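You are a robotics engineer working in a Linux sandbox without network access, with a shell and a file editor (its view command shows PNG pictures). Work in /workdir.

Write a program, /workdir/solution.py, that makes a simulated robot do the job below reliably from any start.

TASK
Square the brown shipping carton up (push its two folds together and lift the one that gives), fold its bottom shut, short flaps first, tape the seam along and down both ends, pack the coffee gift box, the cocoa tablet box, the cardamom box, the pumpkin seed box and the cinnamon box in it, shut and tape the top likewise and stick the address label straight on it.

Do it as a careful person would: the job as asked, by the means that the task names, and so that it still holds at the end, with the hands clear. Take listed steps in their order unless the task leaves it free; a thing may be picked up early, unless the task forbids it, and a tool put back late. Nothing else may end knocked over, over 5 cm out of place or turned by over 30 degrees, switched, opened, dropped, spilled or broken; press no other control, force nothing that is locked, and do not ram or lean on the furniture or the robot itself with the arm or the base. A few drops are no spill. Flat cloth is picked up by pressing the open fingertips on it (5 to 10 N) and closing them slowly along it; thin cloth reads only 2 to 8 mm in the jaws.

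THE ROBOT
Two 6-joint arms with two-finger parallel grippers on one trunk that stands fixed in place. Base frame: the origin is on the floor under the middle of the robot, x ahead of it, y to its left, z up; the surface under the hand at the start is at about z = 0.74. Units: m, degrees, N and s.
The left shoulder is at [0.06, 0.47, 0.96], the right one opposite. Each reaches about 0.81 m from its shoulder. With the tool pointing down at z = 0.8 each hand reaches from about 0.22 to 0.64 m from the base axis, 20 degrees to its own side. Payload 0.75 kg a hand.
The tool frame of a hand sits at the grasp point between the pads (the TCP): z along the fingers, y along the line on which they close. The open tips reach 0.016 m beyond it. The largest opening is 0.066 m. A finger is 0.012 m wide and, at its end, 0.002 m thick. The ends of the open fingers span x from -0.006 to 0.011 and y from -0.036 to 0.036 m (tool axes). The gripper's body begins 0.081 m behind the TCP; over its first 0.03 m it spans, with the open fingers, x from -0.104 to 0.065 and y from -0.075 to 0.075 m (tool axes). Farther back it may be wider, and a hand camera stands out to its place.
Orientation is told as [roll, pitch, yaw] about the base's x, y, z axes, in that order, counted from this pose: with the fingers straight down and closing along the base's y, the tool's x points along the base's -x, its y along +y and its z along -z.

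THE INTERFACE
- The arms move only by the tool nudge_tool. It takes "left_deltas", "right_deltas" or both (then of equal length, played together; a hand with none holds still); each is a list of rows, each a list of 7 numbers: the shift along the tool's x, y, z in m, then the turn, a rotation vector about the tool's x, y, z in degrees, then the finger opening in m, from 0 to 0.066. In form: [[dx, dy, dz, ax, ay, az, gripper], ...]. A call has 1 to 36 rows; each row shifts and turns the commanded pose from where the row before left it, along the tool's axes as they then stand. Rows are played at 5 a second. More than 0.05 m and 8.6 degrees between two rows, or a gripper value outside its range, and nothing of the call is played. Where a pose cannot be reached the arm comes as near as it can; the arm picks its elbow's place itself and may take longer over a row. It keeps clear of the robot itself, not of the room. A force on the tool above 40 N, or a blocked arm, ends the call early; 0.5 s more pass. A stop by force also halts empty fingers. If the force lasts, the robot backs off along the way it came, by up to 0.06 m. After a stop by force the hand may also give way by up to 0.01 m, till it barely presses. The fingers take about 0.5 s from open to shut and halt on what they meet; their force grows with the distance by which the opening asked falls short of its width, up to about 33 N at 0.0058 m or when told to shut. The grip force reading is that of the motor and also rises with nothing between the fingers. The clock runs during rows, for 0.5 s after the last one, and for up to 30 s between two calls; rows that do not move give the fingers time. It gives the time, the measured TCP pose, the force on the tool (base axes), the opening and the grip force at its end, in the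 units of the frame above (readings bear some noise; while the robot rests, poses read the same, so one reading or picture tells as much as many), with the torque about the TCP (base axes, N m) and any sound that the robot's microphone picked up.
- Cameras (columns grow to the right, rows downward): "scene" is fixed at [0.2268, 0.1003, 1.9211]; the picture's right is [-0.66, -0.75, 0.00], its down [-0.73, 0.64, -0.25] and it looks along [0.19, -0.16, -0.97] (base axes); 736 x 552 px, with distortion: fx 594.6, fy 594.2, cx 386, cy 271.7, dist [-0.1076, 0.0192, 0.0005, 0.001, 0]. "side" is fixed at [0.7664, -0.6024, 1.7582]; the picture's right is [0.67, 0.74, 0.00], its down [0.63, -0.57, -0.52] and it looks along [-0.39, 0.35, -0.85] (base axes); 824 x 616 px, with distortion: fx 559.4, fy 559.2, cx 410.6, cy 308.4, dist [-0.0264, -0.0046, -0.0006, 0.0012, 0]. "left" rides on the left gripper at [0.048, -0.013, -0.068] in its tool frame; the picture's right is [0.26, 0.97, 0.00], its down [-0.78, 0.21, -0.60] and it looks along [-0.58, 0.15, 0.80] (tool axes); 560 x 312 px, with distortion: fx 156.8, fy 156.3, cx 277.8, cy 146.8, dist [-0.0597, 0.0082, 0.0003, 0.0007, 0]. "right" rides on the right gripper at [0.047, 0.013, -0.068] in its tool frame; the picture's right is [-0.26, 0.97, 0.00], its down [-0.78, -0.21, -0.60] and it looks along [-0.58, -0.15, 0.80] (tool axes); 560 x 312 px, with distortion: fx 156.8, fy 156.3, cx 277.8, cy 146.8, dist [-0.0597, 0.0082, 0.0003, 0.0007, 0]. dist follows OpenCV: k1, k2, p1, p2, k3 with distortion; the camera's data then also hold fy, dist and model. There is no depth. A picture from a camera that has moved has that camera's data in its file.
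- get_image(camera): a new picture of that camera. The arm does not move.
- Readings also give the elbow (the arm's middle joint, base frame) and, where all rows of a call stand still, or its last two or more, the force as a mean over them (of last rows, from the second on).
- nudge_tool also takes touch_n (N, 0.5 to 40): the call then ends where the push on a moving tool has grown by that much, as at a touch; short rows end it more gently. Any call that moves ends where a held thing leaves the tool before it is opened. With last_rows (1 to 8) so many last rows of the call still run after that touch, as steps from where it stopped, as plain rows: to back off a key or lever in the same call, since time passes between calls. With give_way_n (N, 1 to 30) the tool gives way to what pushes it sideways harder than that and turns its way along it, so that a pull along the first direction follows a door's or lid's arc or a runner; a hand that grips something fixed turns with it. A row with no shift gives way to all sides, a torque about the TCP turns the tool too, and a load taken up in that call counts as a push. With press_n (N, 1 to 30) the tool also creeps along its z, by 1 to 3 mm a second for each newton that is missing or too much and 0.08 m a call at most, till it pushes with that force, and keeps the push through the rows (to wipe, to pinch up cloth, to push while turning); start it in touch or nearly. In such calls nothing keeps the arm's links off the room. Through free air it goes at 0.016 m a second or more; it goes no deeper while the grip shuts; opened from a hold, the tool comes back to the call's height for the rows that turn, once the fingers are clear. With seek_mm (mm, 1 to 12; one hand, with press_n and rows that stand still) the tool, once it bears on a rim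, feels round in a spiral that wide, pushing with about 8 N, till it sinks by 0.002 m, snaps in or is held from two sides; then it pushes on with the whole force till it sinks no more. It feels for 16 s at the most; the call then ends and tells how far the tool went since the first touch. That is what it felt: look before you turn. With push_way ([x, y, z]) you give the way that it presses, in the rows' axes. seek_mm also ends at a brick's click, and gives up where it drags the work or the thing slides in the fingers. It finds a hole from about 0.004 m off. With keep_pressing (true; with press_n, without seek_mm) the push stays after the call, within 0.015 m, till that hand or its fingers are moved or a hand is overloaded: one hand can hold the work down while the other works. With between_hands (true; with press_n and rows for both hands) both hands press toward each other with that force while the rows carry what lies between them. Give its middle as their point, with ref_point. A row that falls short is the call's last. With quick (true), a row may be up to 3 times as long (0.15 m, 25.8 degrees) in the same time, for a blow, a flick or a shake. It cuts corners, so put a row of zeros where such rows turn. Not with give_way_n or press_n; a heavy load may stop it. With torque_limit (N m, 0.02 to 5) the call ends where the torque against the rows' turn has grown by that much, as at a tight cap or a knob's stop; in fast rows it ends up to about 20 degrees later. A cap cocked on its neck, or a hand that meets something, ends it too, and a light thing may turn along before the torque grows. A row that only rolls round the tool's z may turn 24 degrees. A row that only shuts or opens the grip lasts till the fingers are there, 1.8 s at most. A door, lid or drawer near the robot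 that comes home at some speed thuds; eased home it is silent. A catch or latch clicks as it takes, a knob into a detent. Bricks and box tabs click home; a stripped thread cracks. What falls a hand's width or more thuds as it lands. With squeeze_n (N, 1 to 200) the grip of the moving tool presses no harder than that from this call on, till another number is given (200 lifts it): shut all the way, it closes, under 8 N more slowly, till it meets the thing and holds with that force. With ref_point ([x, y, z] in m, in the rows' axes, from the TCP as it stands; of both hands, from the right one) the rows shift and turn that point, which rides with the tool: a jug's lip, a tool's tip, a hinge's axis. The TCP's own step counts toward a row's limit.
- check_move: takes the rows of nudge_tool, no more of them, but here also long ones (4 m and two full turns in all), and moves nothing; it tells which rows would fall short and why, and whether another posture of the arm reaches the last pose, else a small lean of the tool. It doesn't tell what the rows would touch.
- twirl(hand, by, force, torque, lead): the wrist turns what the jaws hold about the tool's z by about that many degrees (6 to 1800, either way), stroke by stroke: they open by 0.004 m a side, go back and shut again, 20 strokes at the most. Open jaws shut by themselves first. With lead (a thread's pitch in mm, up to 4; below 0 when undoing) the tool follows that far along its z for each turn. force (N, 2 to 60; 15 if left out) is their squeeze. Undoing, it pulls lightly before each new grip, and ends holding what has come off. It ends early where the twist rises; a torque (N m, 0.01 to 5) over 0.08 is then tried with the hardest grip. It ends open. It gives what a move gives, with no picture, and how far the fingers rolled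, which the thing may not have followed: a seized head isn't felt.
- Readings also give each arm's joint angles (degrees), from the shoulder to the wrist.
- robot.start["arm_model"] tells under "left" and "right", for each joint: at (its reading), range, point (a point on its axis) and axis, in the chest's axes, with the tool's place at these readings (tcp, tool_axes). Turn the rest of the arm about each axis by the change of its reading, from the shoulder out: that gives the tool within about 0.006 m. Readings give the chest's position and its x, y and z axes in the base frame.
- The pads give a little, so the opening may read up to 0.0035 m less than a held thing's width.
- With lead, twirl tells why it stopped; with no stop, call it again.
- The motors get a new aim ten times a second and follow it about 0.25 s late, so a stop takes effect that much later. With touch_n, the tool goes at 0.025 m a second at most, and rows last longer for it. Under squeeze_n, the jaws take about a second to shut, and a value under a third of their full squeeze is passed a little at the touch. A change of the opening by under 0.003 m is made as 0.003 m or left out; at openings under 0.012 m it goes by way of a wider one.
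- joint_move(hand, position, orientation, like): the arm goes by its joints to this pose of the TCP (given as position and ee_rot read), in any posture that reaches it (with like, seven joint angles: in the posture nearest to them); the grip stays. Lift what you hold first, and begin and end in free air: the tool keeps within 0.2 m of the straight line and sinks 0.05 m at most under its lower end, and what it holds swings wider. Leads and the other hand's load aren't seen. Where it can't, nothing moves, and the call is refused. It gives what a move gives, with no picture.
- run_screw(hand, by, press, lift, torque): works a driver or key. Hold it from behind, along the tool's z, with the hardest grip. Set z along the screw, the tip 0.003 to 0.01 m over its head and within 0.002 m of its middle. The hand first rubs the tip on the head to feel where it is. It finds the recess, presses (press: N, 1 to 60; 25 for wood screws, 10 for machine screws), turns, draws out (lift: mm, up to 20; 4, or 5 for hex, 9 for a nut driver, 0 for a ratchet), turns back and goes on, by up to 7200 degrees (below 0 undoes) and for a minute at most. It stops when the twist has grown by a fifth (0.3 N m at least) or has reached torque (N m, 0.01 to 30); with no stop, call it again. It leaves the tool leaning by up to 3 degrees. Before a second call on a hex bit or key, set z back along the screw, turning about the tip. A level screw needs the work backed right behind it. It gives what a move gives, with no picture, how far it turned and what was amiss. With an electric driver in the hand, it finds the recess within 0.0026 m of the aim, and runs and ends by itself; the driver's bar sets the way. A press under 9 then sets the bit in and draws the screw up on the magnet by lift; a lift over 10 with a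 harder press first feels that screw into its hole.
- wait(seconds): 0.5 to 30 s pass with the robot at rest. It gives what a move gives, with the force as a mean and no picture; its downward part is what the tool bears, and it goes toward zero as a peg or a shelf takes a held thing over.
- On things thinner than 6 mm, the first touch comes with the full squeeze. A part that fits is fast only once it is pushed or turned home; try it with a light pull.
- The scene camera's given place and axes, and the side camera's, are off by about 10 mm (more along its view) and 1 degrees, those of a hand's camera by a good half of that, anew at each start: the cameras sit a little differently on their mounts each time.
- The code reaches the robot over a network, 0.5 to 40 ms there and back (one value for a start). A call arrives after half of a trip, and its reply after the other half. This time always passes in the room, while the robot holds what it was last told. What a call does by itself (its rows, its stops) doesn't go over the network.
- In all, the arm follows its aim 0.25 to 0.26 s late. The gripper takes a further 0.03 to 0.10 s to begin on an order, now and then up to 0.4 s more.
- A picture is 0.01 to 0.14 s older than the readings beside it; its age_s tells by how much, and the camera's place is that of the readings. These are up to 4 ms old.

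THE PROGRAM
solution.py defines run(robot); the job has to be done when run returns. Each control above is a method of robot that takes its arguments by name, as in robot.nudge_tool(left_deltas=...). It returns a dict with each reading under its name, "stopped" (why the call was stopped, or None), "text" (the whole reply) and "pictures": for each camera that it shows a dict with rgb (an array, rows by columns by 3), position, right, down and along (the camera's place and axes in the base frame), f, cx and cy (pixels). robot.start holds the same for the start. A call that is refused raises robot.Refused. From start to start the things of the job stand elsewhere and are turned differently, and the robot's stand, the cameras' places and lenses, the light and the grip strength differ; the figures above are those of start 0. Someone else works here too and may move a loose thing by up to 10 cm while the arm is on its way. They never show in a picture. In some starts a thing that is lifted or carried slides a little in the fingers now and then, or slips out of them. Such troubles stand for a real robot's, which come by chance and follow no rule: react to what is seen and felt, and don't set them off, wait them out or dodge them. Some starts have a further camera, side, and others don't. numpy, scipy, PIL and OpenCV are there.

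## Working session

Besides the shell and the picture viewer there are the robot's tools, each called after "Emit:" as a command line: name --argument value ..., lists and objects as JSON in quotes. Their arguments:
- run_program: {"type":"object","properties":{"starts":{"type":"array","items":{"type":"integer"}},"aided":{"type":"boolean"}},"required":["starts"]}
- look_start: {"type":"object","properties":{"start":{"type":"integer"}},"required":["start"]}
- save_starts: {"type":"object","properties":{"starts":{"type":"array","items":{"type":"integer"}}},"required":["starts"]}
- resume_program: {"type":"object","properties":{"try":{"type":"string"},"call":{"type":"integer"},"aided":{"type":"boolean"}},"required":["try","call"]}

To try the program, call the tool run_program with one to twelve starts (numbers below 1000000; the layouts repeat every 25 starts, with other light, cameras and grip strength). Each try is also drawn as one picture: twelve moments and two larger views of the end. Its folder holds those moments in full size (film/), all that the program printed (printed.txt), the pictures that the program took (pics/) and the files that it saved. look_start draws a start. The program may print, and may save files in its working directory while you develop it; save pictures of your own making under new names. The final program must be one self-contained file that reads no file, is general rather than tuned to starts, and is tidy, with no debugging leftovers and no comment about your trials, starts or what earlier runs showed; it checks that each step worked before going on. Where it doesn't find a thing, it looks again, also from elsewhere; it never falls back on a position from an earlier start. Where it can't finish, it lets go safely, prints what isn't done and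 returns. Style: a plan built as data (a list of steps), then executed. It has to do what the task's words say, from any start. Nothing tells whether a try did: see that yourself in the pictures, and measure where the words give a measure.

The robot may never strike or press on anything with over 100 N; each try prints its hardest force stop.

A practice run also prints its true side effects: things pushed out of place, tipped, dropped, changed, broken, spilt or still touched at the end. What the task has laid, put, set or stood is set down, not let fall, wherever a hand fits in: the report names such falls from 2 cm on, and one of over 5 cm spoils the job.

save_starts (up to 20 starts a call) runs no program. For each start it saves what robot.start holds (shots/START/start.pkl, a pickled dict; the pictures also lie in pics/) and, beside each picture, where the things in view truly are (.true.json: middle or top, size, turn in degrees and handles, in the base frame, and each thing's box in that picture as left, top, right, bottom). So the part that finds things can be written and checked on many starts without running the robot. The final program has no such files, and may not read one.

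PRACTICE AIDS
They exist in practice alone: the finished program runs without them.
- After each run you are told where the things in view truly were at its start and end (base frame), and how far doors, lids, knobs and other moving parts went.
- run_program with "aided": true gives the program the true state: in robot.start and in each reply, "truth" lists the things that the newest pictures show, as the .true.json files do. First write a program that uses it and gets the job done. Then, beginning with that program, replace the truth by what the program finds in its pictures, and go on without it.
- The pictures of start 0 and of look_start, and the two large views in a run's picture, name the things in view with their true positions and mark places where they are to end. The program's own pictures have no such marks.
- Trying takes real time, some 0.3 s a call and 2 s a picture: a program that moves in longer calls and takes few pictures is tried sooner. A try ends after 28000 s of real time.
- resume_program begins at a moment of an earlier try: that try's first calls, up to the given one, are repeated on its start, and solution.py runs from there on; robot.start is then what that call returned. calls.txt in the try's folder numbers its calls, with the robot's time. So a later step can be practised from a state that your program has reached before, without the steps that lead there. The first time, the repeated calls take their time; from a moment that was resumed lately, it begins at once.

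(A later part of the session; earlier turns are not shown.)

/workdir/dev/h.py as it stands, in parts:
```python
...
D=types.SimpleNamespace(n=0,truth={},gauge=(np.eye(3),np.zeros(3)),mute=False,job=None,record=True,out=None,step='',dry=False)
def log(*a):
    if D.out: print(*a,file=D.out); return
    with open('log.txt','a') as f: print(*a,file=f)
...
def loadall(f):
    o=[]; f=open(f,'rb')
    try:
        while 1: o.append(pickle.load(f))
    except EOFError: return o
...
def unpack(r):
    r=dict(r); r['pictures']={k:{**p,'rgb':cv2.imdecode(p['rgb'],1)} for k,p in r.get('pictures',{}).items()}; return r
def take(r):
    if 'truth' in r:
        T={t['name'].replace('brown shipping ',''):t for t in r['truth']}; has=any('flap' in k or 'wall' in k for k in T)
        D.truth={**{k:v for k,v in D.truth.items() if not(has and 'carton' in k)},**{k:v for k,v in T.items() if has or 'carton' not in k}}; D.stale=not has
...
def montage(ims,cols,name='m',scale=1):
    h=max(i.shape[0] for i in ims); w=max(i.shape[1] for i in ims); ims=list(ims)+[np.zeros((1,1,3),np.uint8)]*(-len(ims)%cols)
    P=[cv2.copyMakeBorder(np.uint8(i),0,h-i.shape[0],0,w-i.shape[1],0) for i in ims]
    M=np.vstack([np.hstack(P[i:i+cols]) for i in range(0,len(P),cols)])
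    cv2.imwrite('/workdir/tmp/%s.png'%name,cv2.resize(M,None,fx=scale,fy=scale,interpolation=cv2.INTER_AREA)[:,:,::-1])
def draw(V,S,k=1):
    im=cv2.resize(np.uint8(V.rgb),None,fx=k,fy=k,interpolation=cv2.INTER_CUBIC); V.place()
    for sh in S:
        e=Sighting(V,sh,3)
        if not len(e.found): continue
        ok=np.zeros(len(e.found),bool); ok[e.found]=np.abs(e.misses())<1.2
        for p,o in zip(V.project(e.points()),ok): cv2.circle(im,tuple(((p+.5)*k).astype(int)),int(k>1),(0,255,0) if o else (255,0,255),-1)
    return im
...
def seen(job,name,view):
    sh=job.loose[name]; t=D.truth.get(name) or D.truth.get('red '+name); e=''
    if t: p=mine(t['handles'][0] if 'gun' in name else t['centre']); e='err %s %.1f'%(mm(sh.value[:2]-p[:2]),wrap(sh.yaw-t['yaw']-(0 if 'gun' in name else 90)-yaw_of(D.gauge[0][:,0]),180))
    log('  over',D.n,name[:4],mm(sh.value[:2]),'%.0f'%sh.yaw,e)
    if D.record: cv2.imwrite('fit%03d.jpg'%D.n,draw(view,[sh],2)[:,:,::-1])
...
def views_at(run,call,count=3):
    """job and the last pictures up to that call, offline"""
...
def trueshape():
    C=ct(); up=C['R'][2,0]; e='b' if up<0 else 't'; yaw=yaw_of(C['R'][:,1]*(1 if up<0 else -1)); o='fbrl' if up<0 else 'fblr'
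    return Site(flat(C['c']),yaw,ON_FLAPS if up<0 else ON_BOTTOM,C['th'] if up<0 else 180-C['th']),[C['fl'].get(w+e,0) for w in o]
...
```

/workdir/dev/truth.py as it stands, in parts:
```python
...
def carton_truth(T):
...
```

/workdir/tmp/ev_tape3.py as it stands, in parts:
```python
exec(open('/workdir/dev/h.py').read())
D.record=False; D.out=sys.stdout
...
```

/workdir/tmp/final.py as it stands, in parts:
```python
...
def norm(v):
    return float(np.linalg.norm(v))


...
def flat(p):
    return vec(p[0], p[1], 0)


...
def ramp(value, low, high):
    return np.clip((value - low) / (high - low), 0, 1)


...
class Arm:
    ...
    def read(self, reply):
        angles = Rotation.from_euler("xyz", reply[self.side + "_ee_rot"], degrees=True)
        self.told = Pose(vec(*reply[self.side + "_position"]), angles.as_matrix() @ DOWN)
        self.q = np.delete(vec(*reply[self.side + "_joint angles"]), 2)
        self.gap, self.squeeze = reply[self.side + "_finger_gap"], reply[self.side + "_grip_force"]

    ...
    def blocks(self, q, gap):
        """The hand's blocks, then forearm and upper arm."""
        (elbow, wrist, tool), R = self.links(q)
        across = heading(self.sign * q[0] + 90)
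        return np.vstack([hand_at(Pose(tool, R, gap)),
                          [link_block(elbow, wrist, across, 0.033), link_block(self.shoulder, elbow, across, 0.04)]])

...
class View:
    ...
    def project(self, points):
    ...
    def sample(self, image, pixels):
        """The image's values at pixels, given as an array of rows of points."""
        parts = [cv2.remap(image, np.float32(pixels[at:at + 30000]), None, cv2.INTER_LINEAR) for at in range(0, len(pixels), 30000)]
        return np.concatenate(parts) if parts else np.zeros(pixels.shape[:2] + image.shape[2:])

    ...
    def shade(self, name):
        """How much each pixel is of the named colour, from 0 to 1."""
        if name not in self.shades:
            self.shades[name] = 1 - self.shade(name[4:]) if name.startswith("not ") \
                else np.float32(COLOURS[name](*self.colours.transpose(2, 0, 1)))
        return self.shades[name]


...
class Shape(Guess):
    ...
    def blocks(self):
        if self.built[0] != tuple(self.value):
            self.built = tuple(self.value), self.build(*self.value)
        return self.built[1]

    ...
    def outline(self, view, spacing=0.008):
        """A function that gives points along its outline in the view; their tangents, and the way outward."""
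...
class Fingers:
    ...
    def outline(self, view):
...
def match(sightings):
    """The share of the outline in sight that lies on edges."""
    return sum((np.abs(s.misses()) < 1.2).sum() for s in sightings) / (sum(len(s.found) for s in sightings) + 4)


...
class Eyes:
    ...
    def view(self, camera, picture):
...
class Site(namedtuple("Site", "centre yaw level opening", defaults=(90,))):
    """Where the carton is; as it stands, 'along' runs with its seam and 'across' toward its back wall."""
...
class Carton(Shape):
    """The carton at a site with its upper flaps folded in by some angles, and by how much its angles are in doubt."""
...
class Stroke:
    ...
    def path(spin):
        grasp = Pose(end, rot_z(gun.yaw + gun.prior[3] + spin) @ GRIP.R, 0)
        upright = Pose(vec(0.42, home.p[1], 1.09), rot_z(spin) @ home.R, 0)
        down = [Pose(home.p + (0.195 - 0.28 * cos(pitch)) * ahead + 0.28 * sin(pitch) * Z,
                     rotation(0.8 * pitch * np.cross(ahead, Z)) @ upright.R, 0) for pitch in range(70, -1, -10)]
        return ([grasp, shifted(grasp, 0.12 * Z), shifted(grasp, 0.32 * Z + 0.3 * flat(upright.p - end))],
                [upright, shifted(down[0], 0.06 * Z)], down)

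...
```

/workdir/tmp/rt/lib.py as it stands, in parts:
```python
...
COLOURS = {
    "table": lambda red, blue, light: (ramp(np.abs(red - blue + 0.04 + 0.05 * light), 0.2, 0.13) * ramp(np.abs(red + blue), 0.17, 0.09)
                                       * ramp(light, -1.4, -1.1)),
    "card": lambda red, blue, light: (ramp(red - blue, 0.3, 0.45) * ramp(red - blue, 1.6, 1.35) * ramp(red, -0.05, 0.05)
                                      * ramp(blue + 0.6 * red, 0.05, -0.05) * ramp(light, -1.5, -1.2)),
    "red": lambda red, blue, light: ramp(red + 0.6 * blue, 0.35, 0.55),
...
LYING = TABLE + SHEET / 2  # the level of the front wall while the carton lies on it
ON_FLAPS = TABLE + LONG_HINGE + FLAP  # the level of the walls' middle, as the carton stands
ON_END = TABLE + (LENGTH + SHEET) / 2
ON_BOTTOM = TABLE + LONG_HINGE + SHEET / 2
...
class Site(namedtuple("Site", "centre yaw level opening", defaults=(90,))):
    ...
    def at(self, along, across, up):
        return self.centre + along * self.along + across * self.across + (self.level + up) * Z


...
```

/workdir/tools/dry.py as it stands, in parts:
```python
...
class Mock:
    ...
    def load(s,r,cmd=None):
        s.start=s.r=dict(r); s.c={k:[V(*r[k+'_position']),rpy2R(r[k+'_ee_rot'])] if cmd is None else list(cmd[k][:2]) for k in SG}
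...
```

View /workdir/runs/130_start4021/film.png

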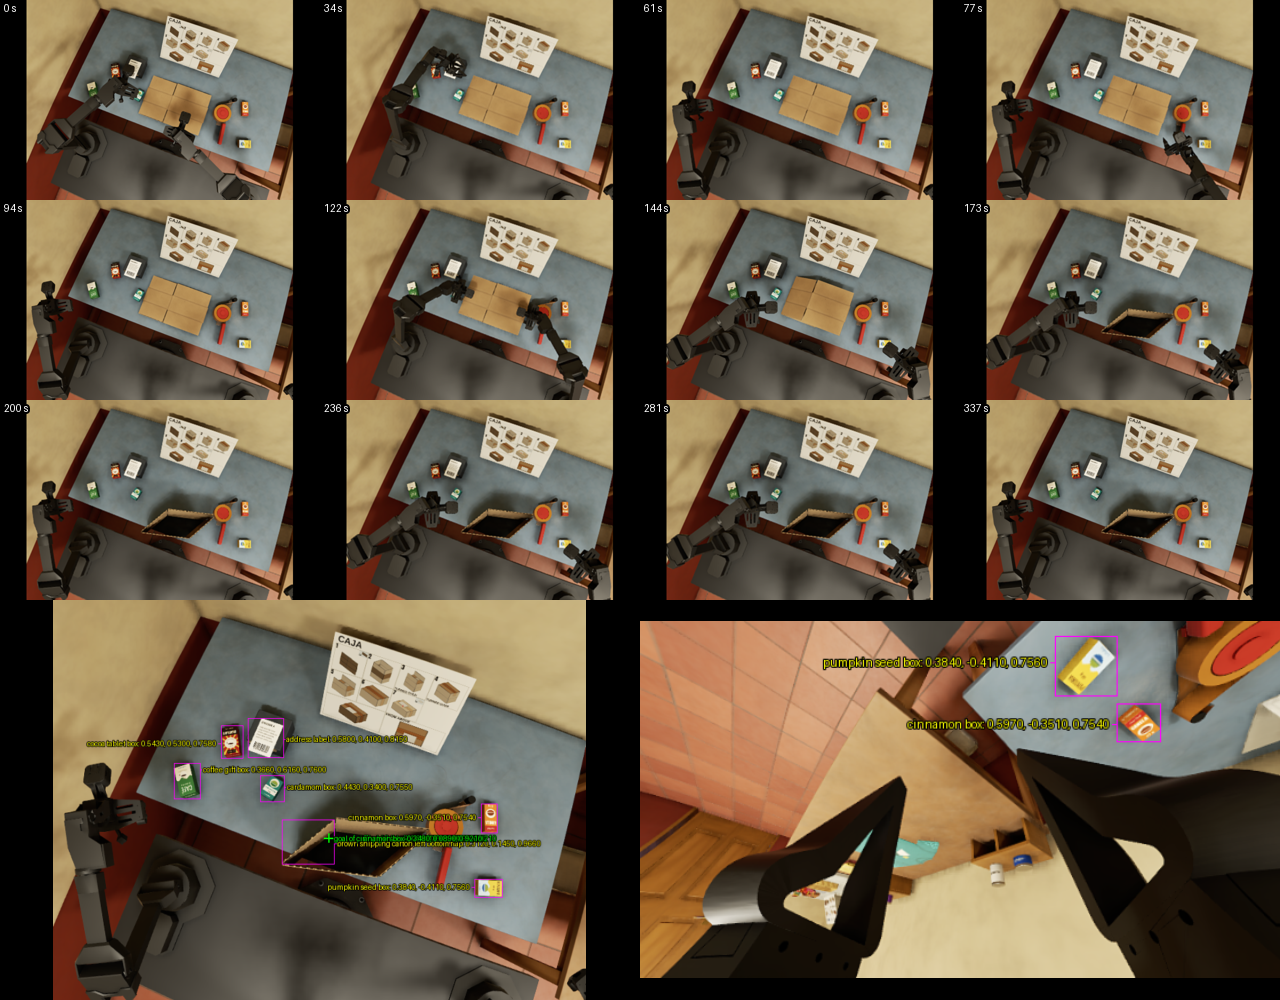

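```bash
cd /workdir; sed -n 110,287p src/c_sight.py; grep -n "def views_at" -A14 dev/h.py; grep -n "def report" -A12 dev/h.py | cut -c1-250
```

```text
    "red": lambda red, blue, light: ramp(red + 0.6 * blue, 0.35, 0.55),
    "tape": lambda red, blue, light: ndimage.grey_closing(ramp(red - blue, 0.85, 1.15), 7),  # across its glints
    "dark": lambda red, blue, light: ramp(light, -0.55, -0.85),
    "white": lambda red, blue, light: (np.maximum(ramp(light, -0.25, 0.05) * ramp(red - blue, 0.05, 0.11), ramp(light, 0.15, 0.24))
                                       * ramp(red - blue, 0.5, 0.42)),
}


class Shape(Guess):
    """A thing made of blocks, which follow from some numbers; the first three are x, y and yaw."""

    def __init__(self, build, colours, value, spread):
        super().__init__(value, spread)
        self.build, self.colours, self.built = build, colours, (None, None)

    @property
    def blocks(self):
        if self.built[0] != tuple(self.value):
            self.built = tuple(self.value), self.build(*self.value)
        return self.built[1]

    @property
    def centre(self):
        return flat(self.value)

    @property
    def yaw(self):
        return self.value[2]

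    def outline(self, view, spacing=0.008):
        """A function that gives points along its outline in the view; their tangents, and the way outward."""
        blocks, index, local, along = self.blocks, [], [], []
        for number, lengths in enumerate(np.linalg.norm(blocks[:, 1:], axis=2)):
            for axis, count in enumerate((2 * lengths / spacing).astype(int)):
                for corner in ((1, 1), (1, -1), (-1, 1), (-1, -1)):
                    local += [(1, *corner[:axis], (2 * k + 1) / count - 1, *corner[axis:]) for k in range(count)]
                index += [number] * 4 * count
                along += [axis + 1] * 4 * count
        index, local = np.array(index), np.array(local)
        points, tangents = np.einsum("nk,nkd->nd", local, blocks[index]), blocks[index, along]
        rays = points - view.eye
        aside = np.cross(rays, tangents)
        aside /= np.linalg.norm(aside, axis=1)[:, None]
        hair = aside * np.linalg.norm(rays, axis=1)[:, None] * 0.4 / view.focal[0]
        this, that = covers(blocks, view.eye, rays + hair), covers(blocks, view.eye, rays - hair)
        keep = (this != that) & view.shows(points)
        index, local = index[keep], local[keep]
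        return (lambda: np.einsum("nk,nkd->nd", local, self.blocks[index]), tangents[keep],
                np.where(this[:, None], -aside, aside)[keep])


class Fingers:
    """The outline of the open fingers in their own hand's camera, the nearer finger first."""
    colours = ("dark", "not dark")
    CORNERS = np.array([[(0.0143, 0.0415, -0.009), (0.0084, 0.0325, TIP), (-0.0028, 0.033, TIP), (-0.017, 0.0368, -0.024)],
                        [(0.0155, -0.0352, -0.009), (0.008, -0.0325, TIP), (-0.0024, -0.033, TIP), (-0.0016, -0.0267, -0.024)]])

    def outline(self, view):
        corners, steps = self.CORNERS * (1, view.arm.sign, 1), np.r_[0:0.9:12j, 1.25:1.75:4j, 2.08:2.99:14j]
        tangents = np.diff(corners, axis=1)[:, steps.astype(int)]
        points = corners[:, steps.astype(int)] + tangents * (steps % 1)[:, None]
        outward = points - corners.mean(1, keepdims=True)
        return (lambda: view.tool.p + points.reshape(-1, 3) @ view.tool.R.T,
                tangents.reshape(-1, 3) @ view.tool.R.T, outward.reshape(-1, 3) @ view.tool.R.T)


class Sighting:
    """The places where a view shows the edges of a shape, looked for within reach pixels of its outline."""

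    def __init__(self, view, shape, reach):
        view.place()
        self.view, self.shape = view, shape
        self.points, tangents, outward = shape.outline(view)
        self.found = np.zeros(len(tangents), bool)
        self.normals = self.places = np.zeros((0, 2))
        if len(tangents):
            pixels, ahead, beside = (view.project(self.points() + 0.002 * way) for way in (0, tangents, outward))
            normals = (ahead - pixels)[:, ::-1] * (1, -1)
            normals *= (np.sign((normals * (beside - pixels)).sum(1)) / (np.linalg.norm(normals, axis=1) + 1e-12))[:, None]
            self.look_along(pixels, normals, reach)

    def look_along(self, pixels, normals, reach):
        view, offsets = self.view, np.arange(-reach - 5, reach + 5.1, 0.5)
        lines = pixels[:, None] + offsets[:, None] * normals[:, None]
        inside, outside = (ndimage.uniform_filter1d(view.sample(view.shade(name), lines), 5, axis=1)
                           for name in self.shape.colours)
        merit = inside[:, 5:-15] * outside[:, 16:-4] * (1 - 0.5 * outside[:, 5:-15])
        best = np.argmax(merit * (1 - 0.25 * np.abs(offsets[10:-10]) / reach)
                         + 0.1 * (outside[:, 12:-8] - outside[:, 8:-12]), axis=1)
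        places = pixels + offsets[best + 10, None] * normals
        for _ in range(2):
            profile = view.sample(view.rgb, places[:, None] + np.arange(-3, 3.1, 0.5)[:, None] * normals[:, None])
            profile -= profile[:, -2:].mean(1, keepdims=True)
            contrast = profile[:, :2].mean(1)
            share = np.einsum("nkc,nc->nk", profile, contrast) / ((contrast ** 2).sum(1)[:, None] + 1)
            places += (0.5 * np.clip(share, 0, 1).sum(1, keepdims=True) - 3.25) * normals
        self.found = (merit[np.arange(len(best)), best] > 0.45) & (np.linalg.norm(contrast, axis=1) > 12)
        self.normals, self.places = normals[self.found], places[self.found]

    def misses(self):
        """By how many pixels the outline lies outside the edges found for it."""
        self.view.place()
        return ((self.view.project(self.points()[self.found]) - self.places) * self.normals).sum(1)


def fit(pairs, guesses, reaches):
    """Adjust the guesses till, for each pair of view and shape, the outline lies on the edges; returns the sightings."""
    columns = [(guess, k) for guess in guesses for k in np.flatnonzero(guess.spread)]
    spread = vec(*(guess.spread[k] for guess, k in columns))
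    for reach in reaches:
        sightings = [Sighting(view, shape, reach) for view, shape in pairs]
        for scale in (reach / 3, reach / 6):
            misses = [sighting.misses() for sighting in sightings]
            slopes = [np.zeros((len(part), len(columns))) for part in misses]
            for column, (guess, k) in enumerate(columns):
                guess.value[k] += 0.01 * guess.spread[k]
                for sighting, part, slope in zip(sightings, misses, slopes):
                    if len(part) and (guess is sighting.shape or guess in sighting.view.guesses):
                        slope[:, column] = (sighting.misses() - part) / 0.01
                guess.value[k] -= 0.01 * guess.spread[k]
            misses, slopes = np.concatenate(misses), np.vstack(slopes)
            drift, step = vec(*(guess.value[k] - guess.prior[k] for guess, k in columns)) / spread, 0 * spread
            for _ in range(5):
                weighted = slopes.T / (1 + ((misses + slopes @ step) / max(scale, 0.5)) ** 2) / max(reach / 4, 1) ** 2
                step = -np.linalg.solve(weighted @ slopes + np.eye(len(columns)), weighted @ misses + drift)
            for (guess, k), change in zip(columns, step * spread):
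                guess.value[k] += change
    return sightings


def match(sightings):
    """The share of the outline in sight that lies on edges."""
    return sum((np.abs(s.misses()) < 1.2).sum() for s in sightings) / (sum(len(s.found) for s in sightings) + 4)


def laid(points, places):
    """For each place (x, y, yaw) the points turned and shifted to it."""
    spots = (points[:, 0] + 1j * points[:, 1]) * np.exp(1j * np.radians(places[:, 2:])) + places[:, :1] + 1j * places[:, 1:2]
    return np.dstack([spots.real, spots.imag, np.broadcast_to(points[:, 2], spots.shape)])


def evidence(view, name, points):
    """How much the view has the colour at rows of points, on average for each row; hidden points count as a third."""
    clear = view.shades["clear"]
    return view.sample(view.shade(name) * clear + (1 - clear) / 3 - 1 / 3, view.project(points)).mean(1) + 1 / 3


def likelihoods(view, shape, places, grain):
    """For each place, how well the colours on both sides of the shape's outline suit its standing there."""
    shown, view.shades["clear"] = view.shades["clear"], np.ones_like(view.shades["clear"])
    points, _, outward = shape.outline(view)
    view.shades["clear"] = shown
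    if not len(outward):
        return np.zeros(len(places))
    every = max(len(outward) // 40, 1)
    return sum(evidence(view, name, laid(((points() + way * grain * outward - shape.centre) @ rot_z(shape.yaw))[::every], places))
               for name, way in zip(shape.colours, (-1, 1))) / 2


class Eyes:
    """Takes pictures and keeps what is known of the cameras."""

    def __init__(self, rig):
        self.rig = rig
        self.scene = Guess([0] * 6, [0.008, 0.008, 0.012, 0.7, 0.7, 0.7])
        self.tables = {}  # the table's colour in each camera

    def look(self, camera="scene"):
        return self.view(camera, self.rig.call("get_image", camera=camera)["pictures"][camera])

    def view(self, camera, picture):
        own = self.rig.arms.get(camera)
        slack = Guess([0] * 6, [0.0007] * 3 + [0.12] * 3)
        view = View(picture, own, [own.mount, own.offsets, own.seat, slack] if own else [self.scene])
        view.hide(np.vstack([arm.blocks(arm.q, arm.gap)[np.r_[:6, 11] if arm is own else slice(None)]
                             for arm in self.rig.arms.values()]))
        self.tables[camera] = view.balance(self.tables.get(camera))
        return view
193:def views_at(run,call,count=3):
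194-    """job and the last pictures up to that call, offline"""
195-    run=os.path.basename(glob.glob('/workdir/runs/%s*'%run)[0]); D.record=False; D.out=sys.stdout
196-    n0=max(m[0] for m in loadall('/workdir/runs/%s/marks.pkl'%run) if m[0]<call); restore(None,run,n0); job=D.job
197-    RR=[x for x in loadall('/workdir/runs/%s/replies.pkl'%run) if n0<x[0]<=call and x[2]]; want=[n for n,k,r in RR if k=='get_image'][-count:]; V=[]
198-    for n,k,r in RR:
199-        take(r)
200-        if 'left_position' in r:
201-            for a in job.rig.arms.values(): a.read(r)
202-        if n in want: (cam,p),=unpack(r)['pictures'].items(); V.append(job.eyes.view(cam,p))
203-    return job,V
204-def trueshape():
205-    C=ct(); up=C['R'][2,0]; e='b' if up<0 else 't'; yaw=yaw_of(C['R'][:,1]*(1 if up<0 else -1)); o='fbrl' if up<0 else 'fblr'
206-    return Site(flat(C['c']),yaw,ON_FLAPS if up<0 else ON_BOTTOM,C['th'] if up<0 else 180-C['th']),[C['fl'].get(w+e,0) for w in o]
207-def wedgelog():
142:def report(job,shape,views,sightings):
143-    C=ct(); v=shape.value; e=''
144-    if C:
145-        up=abs(C['R'][2,0])>.7; e='err %s yaw %.1f th %.1f'%(mm(v[:2]-C['c' if up else 't'][:2]),wrap(v[2]-yaw_of(C['R'][:,1 if up else 0]),180),v[3]-C['th'])
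146-    log('  seen',D.n,mm(v[:2]),v[2:].round(0).astype(int),e,'match',*['%.2f'%match([s]) for s in sightings])
147-    if D.record: cv2.imwrite('fit%03d.jpg'%D.n,np.vstack([cv2.resize(draw(views[0],[shape]),(560,420))]+[draw(V,[shape]) for V in views[1:]])[:,:,::-1])
148-lib.report=report
149-def seen(job,name,view):
150-    sh=job.loose[name]; t=D.truth.get(name) or D.truth.get('red '+name); e=''
151-    if t: p=mine(t['handles'][0] if 'gun' in name else t['centre']); e='err %s %.1f'%(mm(sh.value[:2]-p[:2]),wrap(sh.yaw-t['yaw']-(0 if 'gun' in name else 90)-yaw_of(D.gauge[0][:,0]),180))
152-    log('  over',D.n,name[:4],mm(sh.value[:2]),'%.0f'%sh.yaw,e)
153-    if D.record: cv2.imwrite('fit%03d.jpg'%D.n,draw(view,[sh],2)[:,:,::-1])
154-lib.seen=seen
```

```bash
cd /workdir; cat > tmp/v1.py <<'E'
exec(open('/workdir/dev/h.py').read())
job,V=views_at('130_start4021',61)
site,fl=trueshape(); c=Carton(site,fl); 
ims=[]
for v in V:
    a=draw(v,[c],2); b=cv2.resize(np.uint8(v.shade('card')*255),None,fx=2,fy=2)[...,None].repeat(3,2)
    p=(v.project(c.blocks[:,0]).mean(0)*2).astype(int); x,y=np.clip(p-(280,200),0,None)
    ims+=[a[y:y+400,x:x+560],b[y:y+400,x:x+560]]
montage(ims,2)
v=V[0]; print(job.near_edge)
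for u in [(0,0,.05),]: print(v.sample(v.colours,v.project(site.at(*u)[None])[None]))
E
python tmp/v1.py
```

```text
0.2719999999999999
[[[ 0.2703 -0.1841 -2.1734]]]
```

View /workdir/tmp/m.png

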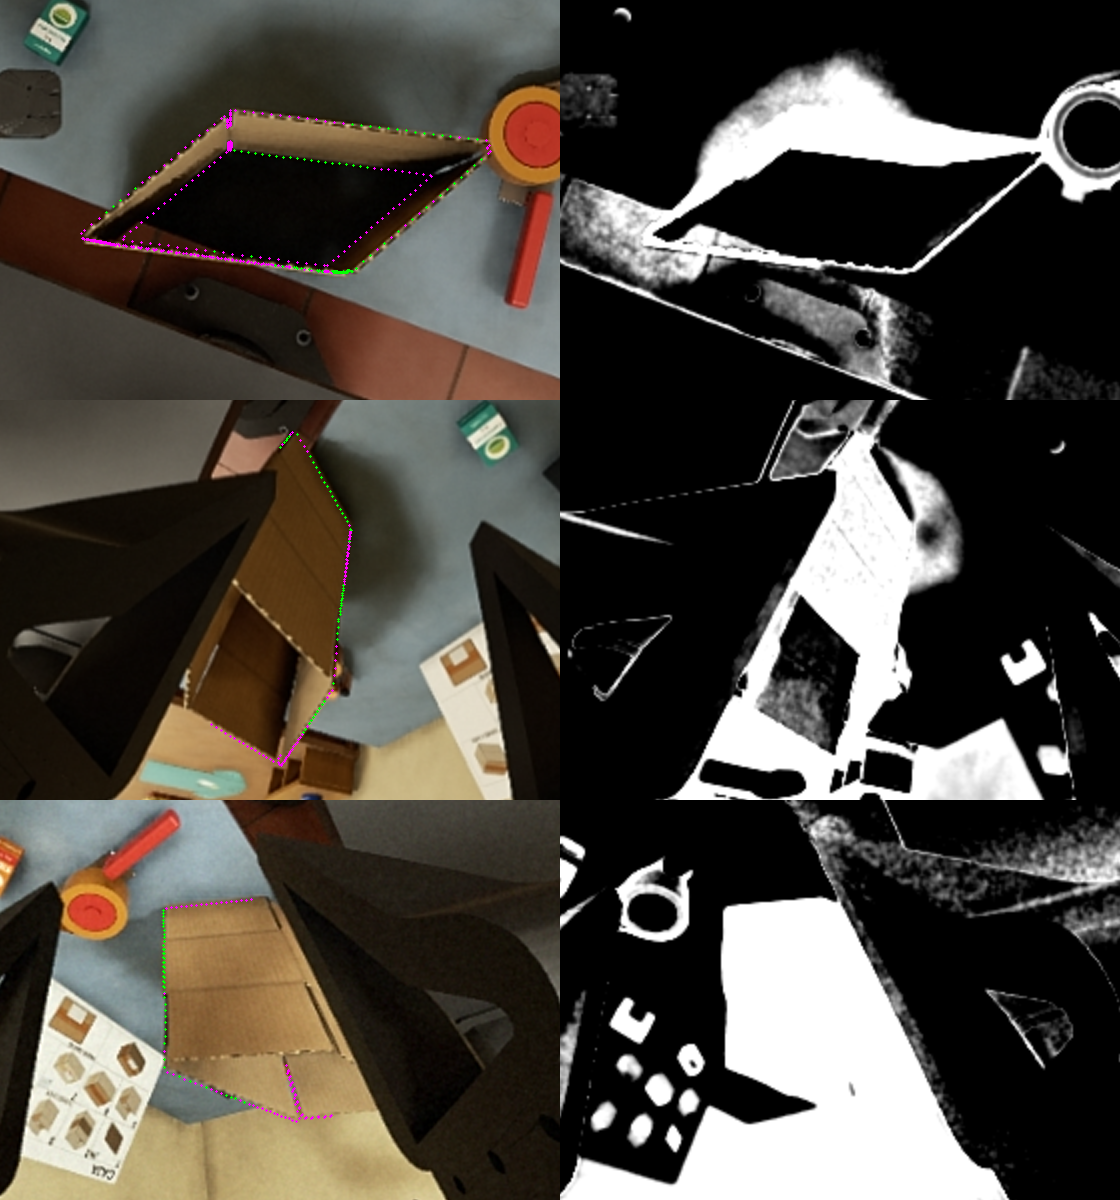

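```bash
cd /workdir; cat tmp/ev_insp.py | cut -c1-240; ls -la tmp/*.pkl; df -h /workdir | tail -1; grep -n "def search" -A22 src/d_things.py
```

```text
exec(open('/workdir/dev/h.py').read())
D.record=False; D.out=sys.stdout
cases=pickle.load(open('tmp/insp_cases.pkl','rb')); rng=np.random.default_rng(0)
part=int(sys.argv[1])
def variant(k,views,shape,far=.12,turn=32):
    places=around(shape,far,0.01,turn,4)
    if k==0: search(views[0],shape,places,0.01)
    else:
        put(shape,places[np.argmax(sum(likelihoods(v,shape,places,0.01) for v in views))])
        if k==2: fit([(v,shape) for v in views],[shape],(14,))
    return match(fit([(v,shape) for v in views],[shape,*(v.guesses[-1] for v in views[1:])],(10,5,3)))
for run,step,n,blob,P,level,val in cases[part::2]:
    job,_,_=pickle.loads(blob); o=[]
    dv=rng.uniform(-1,1,4)*(.06,.06,12,10 if step in('stand_carton_up','square_carton','open_carton') else 0)
    for k in (0,1,2):
        views=[job.eyes.view(c,unpack({'pictures':{c:p}})['pictures'][c]) for c,p in P]
        v=val.copy(); v[:4]+=dv
        sh=Carton(Site(flat(v),v[2],level,v[3]),np.round(v[4:]/90)*90,wall_doubt=8 if dv[3] else 3)
        t=time.process_time(); m=variant(k,views,sh)
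        e=sh.value-val; bad=norm(e[:2])>.008 or abs(e[2])>3 or abs(e[3])>4
        o.append('%.2f%s %.1fs'%(m,' BAD %s'%(e[:4]*(1000,1000,1,1)).round() if bad else '',time.process_time()-t))
    if any('BAD' in x for x in o) or step=='stand_carton_up': print(run,step[:8],'th%.0f'%val[3],*o,sep=' | ',flush=True)
-rw-r--r-- 1 agent agent    121109 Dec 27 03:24 tmp/cal2.pkl
-rw-r--r-- 1 agent agent     65739 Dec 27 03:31 tmp/cal6.pkl
-rw-r--r-- 1 agent agent 885651866 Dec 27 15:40 tmp/fall_cases.pkl
-rw-r--r-- 1 agent agent     22645 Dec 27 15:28 tmp/fall_feat.pkl
-rw-r--r-- 1 agent agent  94032495 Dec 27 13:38 tmp/gun_cases.pkl
-rw-r--r-- 1 agent agent 112975764 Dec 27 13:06 tmp/insp_cases.pkl
-rw-r--r-- 1 agent agent      9673 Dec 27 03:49 tmp/job_061_start19.pkl
-rw-r--r-- 1 agent agent      9673 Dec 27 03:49 tmp/job_061_start3.pkl
-rw-r--r-- 1 agent agent      9673 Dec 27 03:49 tmp/job_061_start4.pkl
-rw-r--r-- 1 agent agent 176929316 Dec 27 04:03 tmp/job_062_start3.pkl
-rw-r--r-- 1 agent agent 176929316 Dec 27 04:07 tmp/job_063_start3.pkl
-rw-r--r-- 1 agent agent    770298 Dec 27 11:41 tmp/means.pkl
-rw-r--r-- 1 agent agent     17055 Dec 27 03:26 tmp/mounts.pkl
-rw-r--r-- 1 agent agent  39015929 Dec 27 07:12 tmp/over.pkl
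-rw-r--r-- 1 agent agent      1097 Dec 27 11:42 tmp/prints.pkl
-rw-r--r-- 1 agent agent     21702 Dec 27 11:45 tmp/res0.pkl
-rw-r--r-- 1 agent agent     21287 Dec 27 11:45 tmp/res1.pkl
-rw-r--r-- 1 agent agent 141302071 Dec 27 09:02 tmp/slipset.pkl
-rw-r--r-- 1 agent agent  30527477 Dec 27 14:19 tmp/tape_cases.pkl
-rw-r--r-- 1 agent agent  88011557 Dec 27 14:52 tmp/tape_cases2.pkl
-rw-r--r-- 1 agent agent  60177144 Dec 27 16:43 tmp/tape_cases3.pkl
-rw-r--r-- 1 agent agent  66542046 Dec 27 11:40 tmp/tops.pkl
/dev/vda        252G   14G   69G  17% /
166:def search(views, shape, places, grain, reaches=(8, 4, 3)):
167-    """Put the shape at that one of the places which suits the views best, and fit it there; returns its match."""
168-    if not len(places):
169-        return 0
170-    put(shape, places[np.argmax(sum(likelihoods(view, shape, places, grain) for view in views))])
171-    return match(fit([(view, shape) for view in views], [shape], reaches))
172-
173-
174-def recognise(view, box, look, places):
175-    """Put the box near that one of the places where its top has most of the look; returns how much, up to 1."""
176-    if not len(places):
177-        return 0
178-    for step, kept in ((0.003, 20), (0.001, 1), (0.001, 1)):
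179-        colours = top_colours(view, box, places)
180-        alike = correlation(colours, look, 1) * ramp(np.linalg.norm((colours - look).mean(1)[:, :2], axis=1), 0.5, 0.25)
181-        if kept == 1:
182-            alike *= np.sqrt(correlation(colours, look, 13))
183-        best = places[np.argsort(-alike)[:kept]]
184-        put(box, best[0])
185-        places = (best[:, None] - best[0] + around(box, 2 * step, step, 2000 * step, 1000 * step)).reshape(-1, 3)
186-    return alike.max()
187-
188-
```

```bash
cd /workdir; rm -f tmp/job_06[23]_start3.pkl tmp/slipset.pkl tmp/tape_cases*.pkl; cat > tmp/mk_cases.py <<'E'
"""all carton sightings of some runs: job, readings, pictures (and the truth's shape)"""
exec(open('/workdir/dev/h.py').read())
D.record=False; D.out=sys.stdout
os.makedirs('tmp/cases',exist_ok=True)
for d in sorted(sum((glob.glob('runs/%s*'%r) for r in sys.argv[1].split(',')),[])):
    run=os.path.basename(d)
    if not os.path.exists(d+'/marks.pkl') or os.path.exists('tmp/cases/%s.pkl'%run): continue
    M=loadall(d+'/marks.pkl'); RR=loadall(d+'/replies.pkl'); R={n:(k,r) for n,k,r in RR}; seen={}
    for l in open(d+'/log.txt'):
        m=re.match(r'  seen (\d+) \[(.*?)\] \[(.*?)\] err \[(.*?)\] yaw (\S+) th (\S+) match (.*)',l)
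        if m:
            ms=[float(x) for x in m[7].split()]; e=np.array(m[4].split(),float)
            if norm(e)<12 and abs(float(m[5]))<4 and sum(ms)>seen.get(int(m[1]),(0,))[0]: seen[int(m[1])]=(sum(ms),len(ms),np.array(m[2].split(),float)/1000,np.array(m[3].split(),float))
    cases=[]
    for n,(s,k,xy,v) in seen.items():
        a=max((m for m in M if m[0]<n),key=lambda m:m[0]); a=[m for m in M if m[0]==a[0]][-1]
        ims=list(range(n-k+1,n+1))
        if any(R[i][0]!='get_image' for i in ims): continue
        rd=next(R[i][1] for i in range(ims[0],0,-1) if R[i][1] and 'left_position' in R[i][1])
        T=R[ims[0]][1].get('truth'); 
        if not T: continue
        take({'truth':T}); C=carton_truth(D.truth)
        if not C: continue
        z=C['c'][2]; level=LYING if abs(C['R'][2,0])<.7 and z<.8 else min((ON_FLAPS,ON_END,ON_BOTTOM),key=lambda l:abs(l-z))
        cases.append((run,a[1],n,a[3],{k:v for k,v in rd.items() if k not in('truth','pictures')},[R[i][1]['pictures'] for i in ims],level,np.r_[xy,v],s/k))
    pickle.dump(cases,open('tmp/cases/%s.pkl'%run,'wb')); print(run,len(cases),end='; ',flush=True)
E
time (python tmp/mk_cases.py 127_,121_ & python tmp/mk_cases.py 130_,120_,118_; wait); du -sh tmp/cases
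```

```text
118_start1001 26; 121_start3003 26; 121_start3004 26; 118_start1005 34; 118_start1011 23; 121_start3006 25; 121_start3009 28; 118_start1012 25; 121_start3010 26; 118_start1024 25; 118_start5 25; 121_start3014 29; 120_start2013 27; 121_start3015 42; 120_start2019 25; 121_start3016 26; 130_start4012 25; 121_start3018 26; 121_start3020 28; 130_start4013 31; 121_start3022 26; 130_start4014 26; 121_start3023 28; 130_start4015 26; 127_start4000 26; 130_start4016 25; 127_start4001 26; 130_start4017 32; 130_start4018 27; 127_start4002 27; 130_start4019 26; 127_start4003 26; 130_start4020 27; 130_start4021 2; 127_start4004 27; 130_start4022 27; 127_start4005 25; 130_start4023 32; 127_start4006 26; 127_start4007 26; 127_start4008 26; 127_start4009 27; 127_start4010 26; 127_start4011 25; 829M	tmp/cases
real	0m43.504s
user	0m47.806s
sys	0m26.832s
```

```bash
cd /workdir; cat > tmp/feat.py <<'E'
exec(open('/workdir/dev/h.py').read())
D.record=False; D.out=sys.stdout
def each(part=0,parts=1):
    for f in sorted(glob.glob('tmp/cases/*.pkl'))[part::parts]:
        for run,step,n,blob,rd,P,level,val,m in pickle.load(open(f,'rb')):
            job,_,_=pickle.loads(blob)
            for a in job.rig.arms.values(): a.read(rd)
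            yield run,step,n,job,[(c,unpack({'pictures':p})['pictures'][c]) for p in P for c in p],level,val,m
def shape_of(level,val):
    return Carton(Site(flat(val),val[2],level,val[3]),val[4:])
if __name__=='__main__' and len(sys.argv)>1 and sys.argv[1]=='feat':
    O=[]
    for run,step,n,job,P,level,val,m in each(int(sys.argv[2]),2):
        if level==LYING or (len(P)==1 and 'pack' in step): continue
        sh=shape_of(level,val)
        for c,p in P:
            v=job.eyes.view(c,p); pts,tan,out=sh.outline(v)
            if len(tan)<10: continue
            px,ah,be=(v.project(pts()+.002*w) for w in(0,tan,out)); N=(ah-px)[:,::-1]*(1,-1); N*=(np.sign((N*(be-px)).sum(1))/(np.linalg.norm(N,axis=1)+1e-12))[:,None]
            O.append((run,step,n,c,m,v.sample(v.colours,px[:,None]+np.array([-3,3])[:,None]*N[:,None])))
    pickle.dump(O,open('tmp/feat%s.pkl'%sys.argv[2],'wb'))
E
time (python tmp/feat.py feat 0 & python tmp/feat.py feat 1; wait); cat > tmp/pl.py <<'E'
import pickle,numpy as np,cv2
O=pickle.load(open('tmp/feat0.pkl','rb'))+pickle.load(open('tmp/feat1.pkl','rb'))
ims=[]
for cams in(('scene',),('left','right')):
    A=np.vstack([o[5] for o in O if o[3] in cams]); H=[]
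    for k in(0,1):
        r,b,l=A[:,k].T; H.append(np.log1p(np.histogram2d(-l,r-b,(400,500),((-1,2.6),(-.5,2)))[0]))
    im=np.dstack([H[1]/H[1].max(),0.5*(H[0]/H[0].max()+H[1]/H[1].max()),H[0]/H[0].max()]); im=np.uint8(np.clip(cv2.GaussianBlur(im,(0,0),1.5)*600,0,255))
    for x in(0,.3,.45,1,1.35,1.6): cv2.line(im,(int((x+.5)*200),0),(int((x+.5)*200),400),(90,90,90)); cv2.putText(im,str(x),(int((x+.5)*200),12),0,.4,(255,255,255))
    for l in(0,-.5,-1,-1.5,-2): y=int((1-l)*400/3.6); cv2.line(im,(0,y),(500,y),(90,90,90)); cv2.putText(im,str(l),(0,y),0,.4,(255,255,255))
    ims.append(im)
cv2.imwrite('tmp/m.png',np.hstack(ims))
for o in sorted({(round(o[4],2),o[0],o[1],o[2]) for o in O})[:24]: print(o)
E
python tmp/pl.py
```

```text
(0.38, '130_start4022', 'tape_far_end', 147)
(0.42, '130_start4021', 'stand_carton_up', 61)
(0.43, '130_start4013', 'stand_carton_up', 71)
(0.5, '130_start4022', 'fold_long_flaps', 183)
(0.52, '127_start4005', 'tape_seam', 158)
(0.53, '130_start4015', 'stand_carton_up', 60)
(0.53, '130_start4022', 'fold_long_flaps', 117)
(0.54, '118_start1001', 'stand_carton_up', 61)
(0.54, '118_start5', 'tape_seam', 397)
(0.54, '127_start4005', 'tape_seam', 378)
(0.56, '121_start3009', 'square_carton', 88)
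(0.56, '121_start3015', 'stand_carton_up', 58)
(0.56, '121_start3022', 'tape_far_end', 142)
(0.56, '127_start4001', 'square_carton', 76)
(0.56, '130_start4022', 'square_carton', 75)
(0.57, '118_start1005', 'stand_carton_up', 58)
(0.57, '120_start2019', 'stand_carton_up', 59)
(0.57, '121_start3003', 'stand_carton_up', 60)
(0.57, '121_start3006', 'stand_carton_up', 59)
(0.57, '127_start4003', 'fold_long_flaps', 120)
(0.57, '130_start4012', 'stand_carton_up', 58)
(0.57, '130_start4022', 'tape_far_end', 206)
(0.57, '130_start4022', 'tape_far_end', 213)
(0.58, '121_start3003', 'tape_seam', 159)
real	3m8.901s
user	5m40.809s
sys	0m13.778s
```

View /workdir/tmp/m.png

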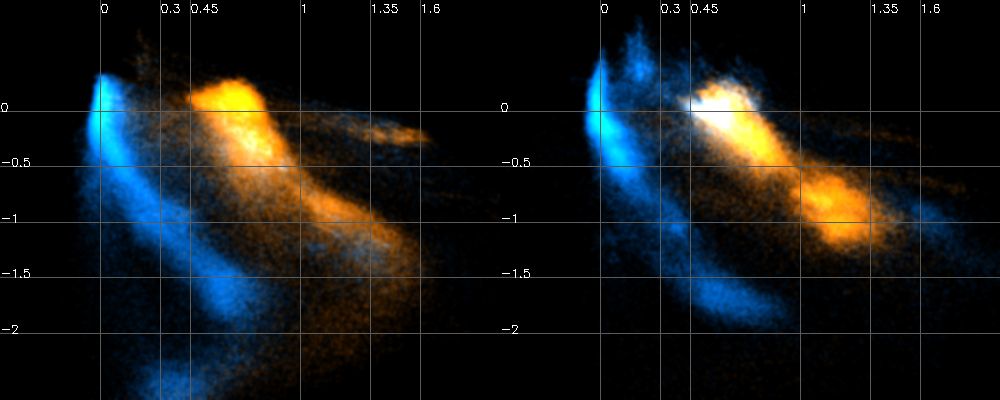

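```bash
cd /workdir; cat > tmp/pl2.py <<'E'
exec(open('/workdir/dev/h.py').read())
O=pickle.load(open('tmp/feat0.pkl','rb'))+pickle.load(open('tmp/feat1.pkl','rb'))
def card(k,a,b,lo,hi,top=1.6):
    return lambda red,blue,light:(ramp(red-blue+k*np.minimum(light,0),a,b)*ramp(red-blue,top,top-.25)*ramp(red,-.05,.05)*ramp(blue+.6*red,.05,-.05)*ramp(light,lo,hi))
def score(f):
    s=[];
    for o in O:
        c=f(*o[5].transpose(2,0,1)); s.append(((c[:,0]*(1-c[:,1]))>.45).mean())
    s=np.array(s); sc=np.array([o[3]=='scene' for o in O]); up=np.array([o[1] in('stand_carton_up','square_carton') for o in O])
    return ' | '.join(str(np.percentile(s[m],[0,2,10,50]).round(2)) for m in(sc&up,sc&~up,~sc))
print('old',score(COLOURS['card']))
for a in[(.3,.27,.42,-1.5,-1.2),(.3,.27,.42,-2.3,-2),(.35,.24,.39,-2.3,-2),(.25,.27,.42,-2.3,-2),(.3,.24,.36,-2.3,-2),(.3,.24,.36,-2.3,-2,1.75),(.3,.2,.35,-2.3,-2,1.75),(.3,.24,.36,-2.6,-2.3,1.75)]: print(a,score(card(*a)))
E
python tmp/pl2.py
```

```text
old [0.23 0.45 0.52 0.7 ] | [0.43 0.62 0.76 0.89] | [0.36 0.45 0.55 0.8 ]
(0.3, 0.27, 0.42, -1.5, -1.2) [0.3  0.52 0.59 0.77] | [0.43 0.66 0.8  0.93] | [0.41 0.51 0.57 0.81]
(0.3, 0.27, 0.42, -2.3, -2) [0.4  0.52 0.64 0.82] | [0.61 0.72 0.81 0.93] | [0.41 0.51 0.56 0.81]
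(0.35, 0.24, 0.39, -2.3, -2) [0.39 0.53 0.64 0.82] | [0.59 0.72 0.81 0.93] | [0.4  0.5  0.56 0.81]
(0.25, 0.27, 0.42, -2.3, -2) [0.43 0.57 0.64 0.82] | [0.61 0.71 0.8  0.92] | [0.41 0.5  0.56 0.8 ]
(0.3, 0.24, 0.36, -2.3, -2) [0.41 0.57 0.64 0.82] | [0.61 0.72 0.8  0.92] | [0.4  0.49 0.56 0.8 ]
(0.3, 0.24, 0.36, -2.3, -2, 1.75) [0.45 0.57 0.67 0.85] | [0.61 0.73 0.81 0.93] | [0.39 0.49 0.55 0.78]
(0.3, 0.2, 0.35, -2.3, -2, 1.75) [0.45 0.59 0.68 0.85] | [0.61 0.72 0.81 0.93] | [0.38 0.48 0.55 0.77]
(0.3, 0.24, 0.36, -2.6, -2.3, 1.75) [0.45 0.57 0.67 0.85] | [0.61 0.73 0.81 0.93] | [0.36 0.48 0.55 0.78]
```

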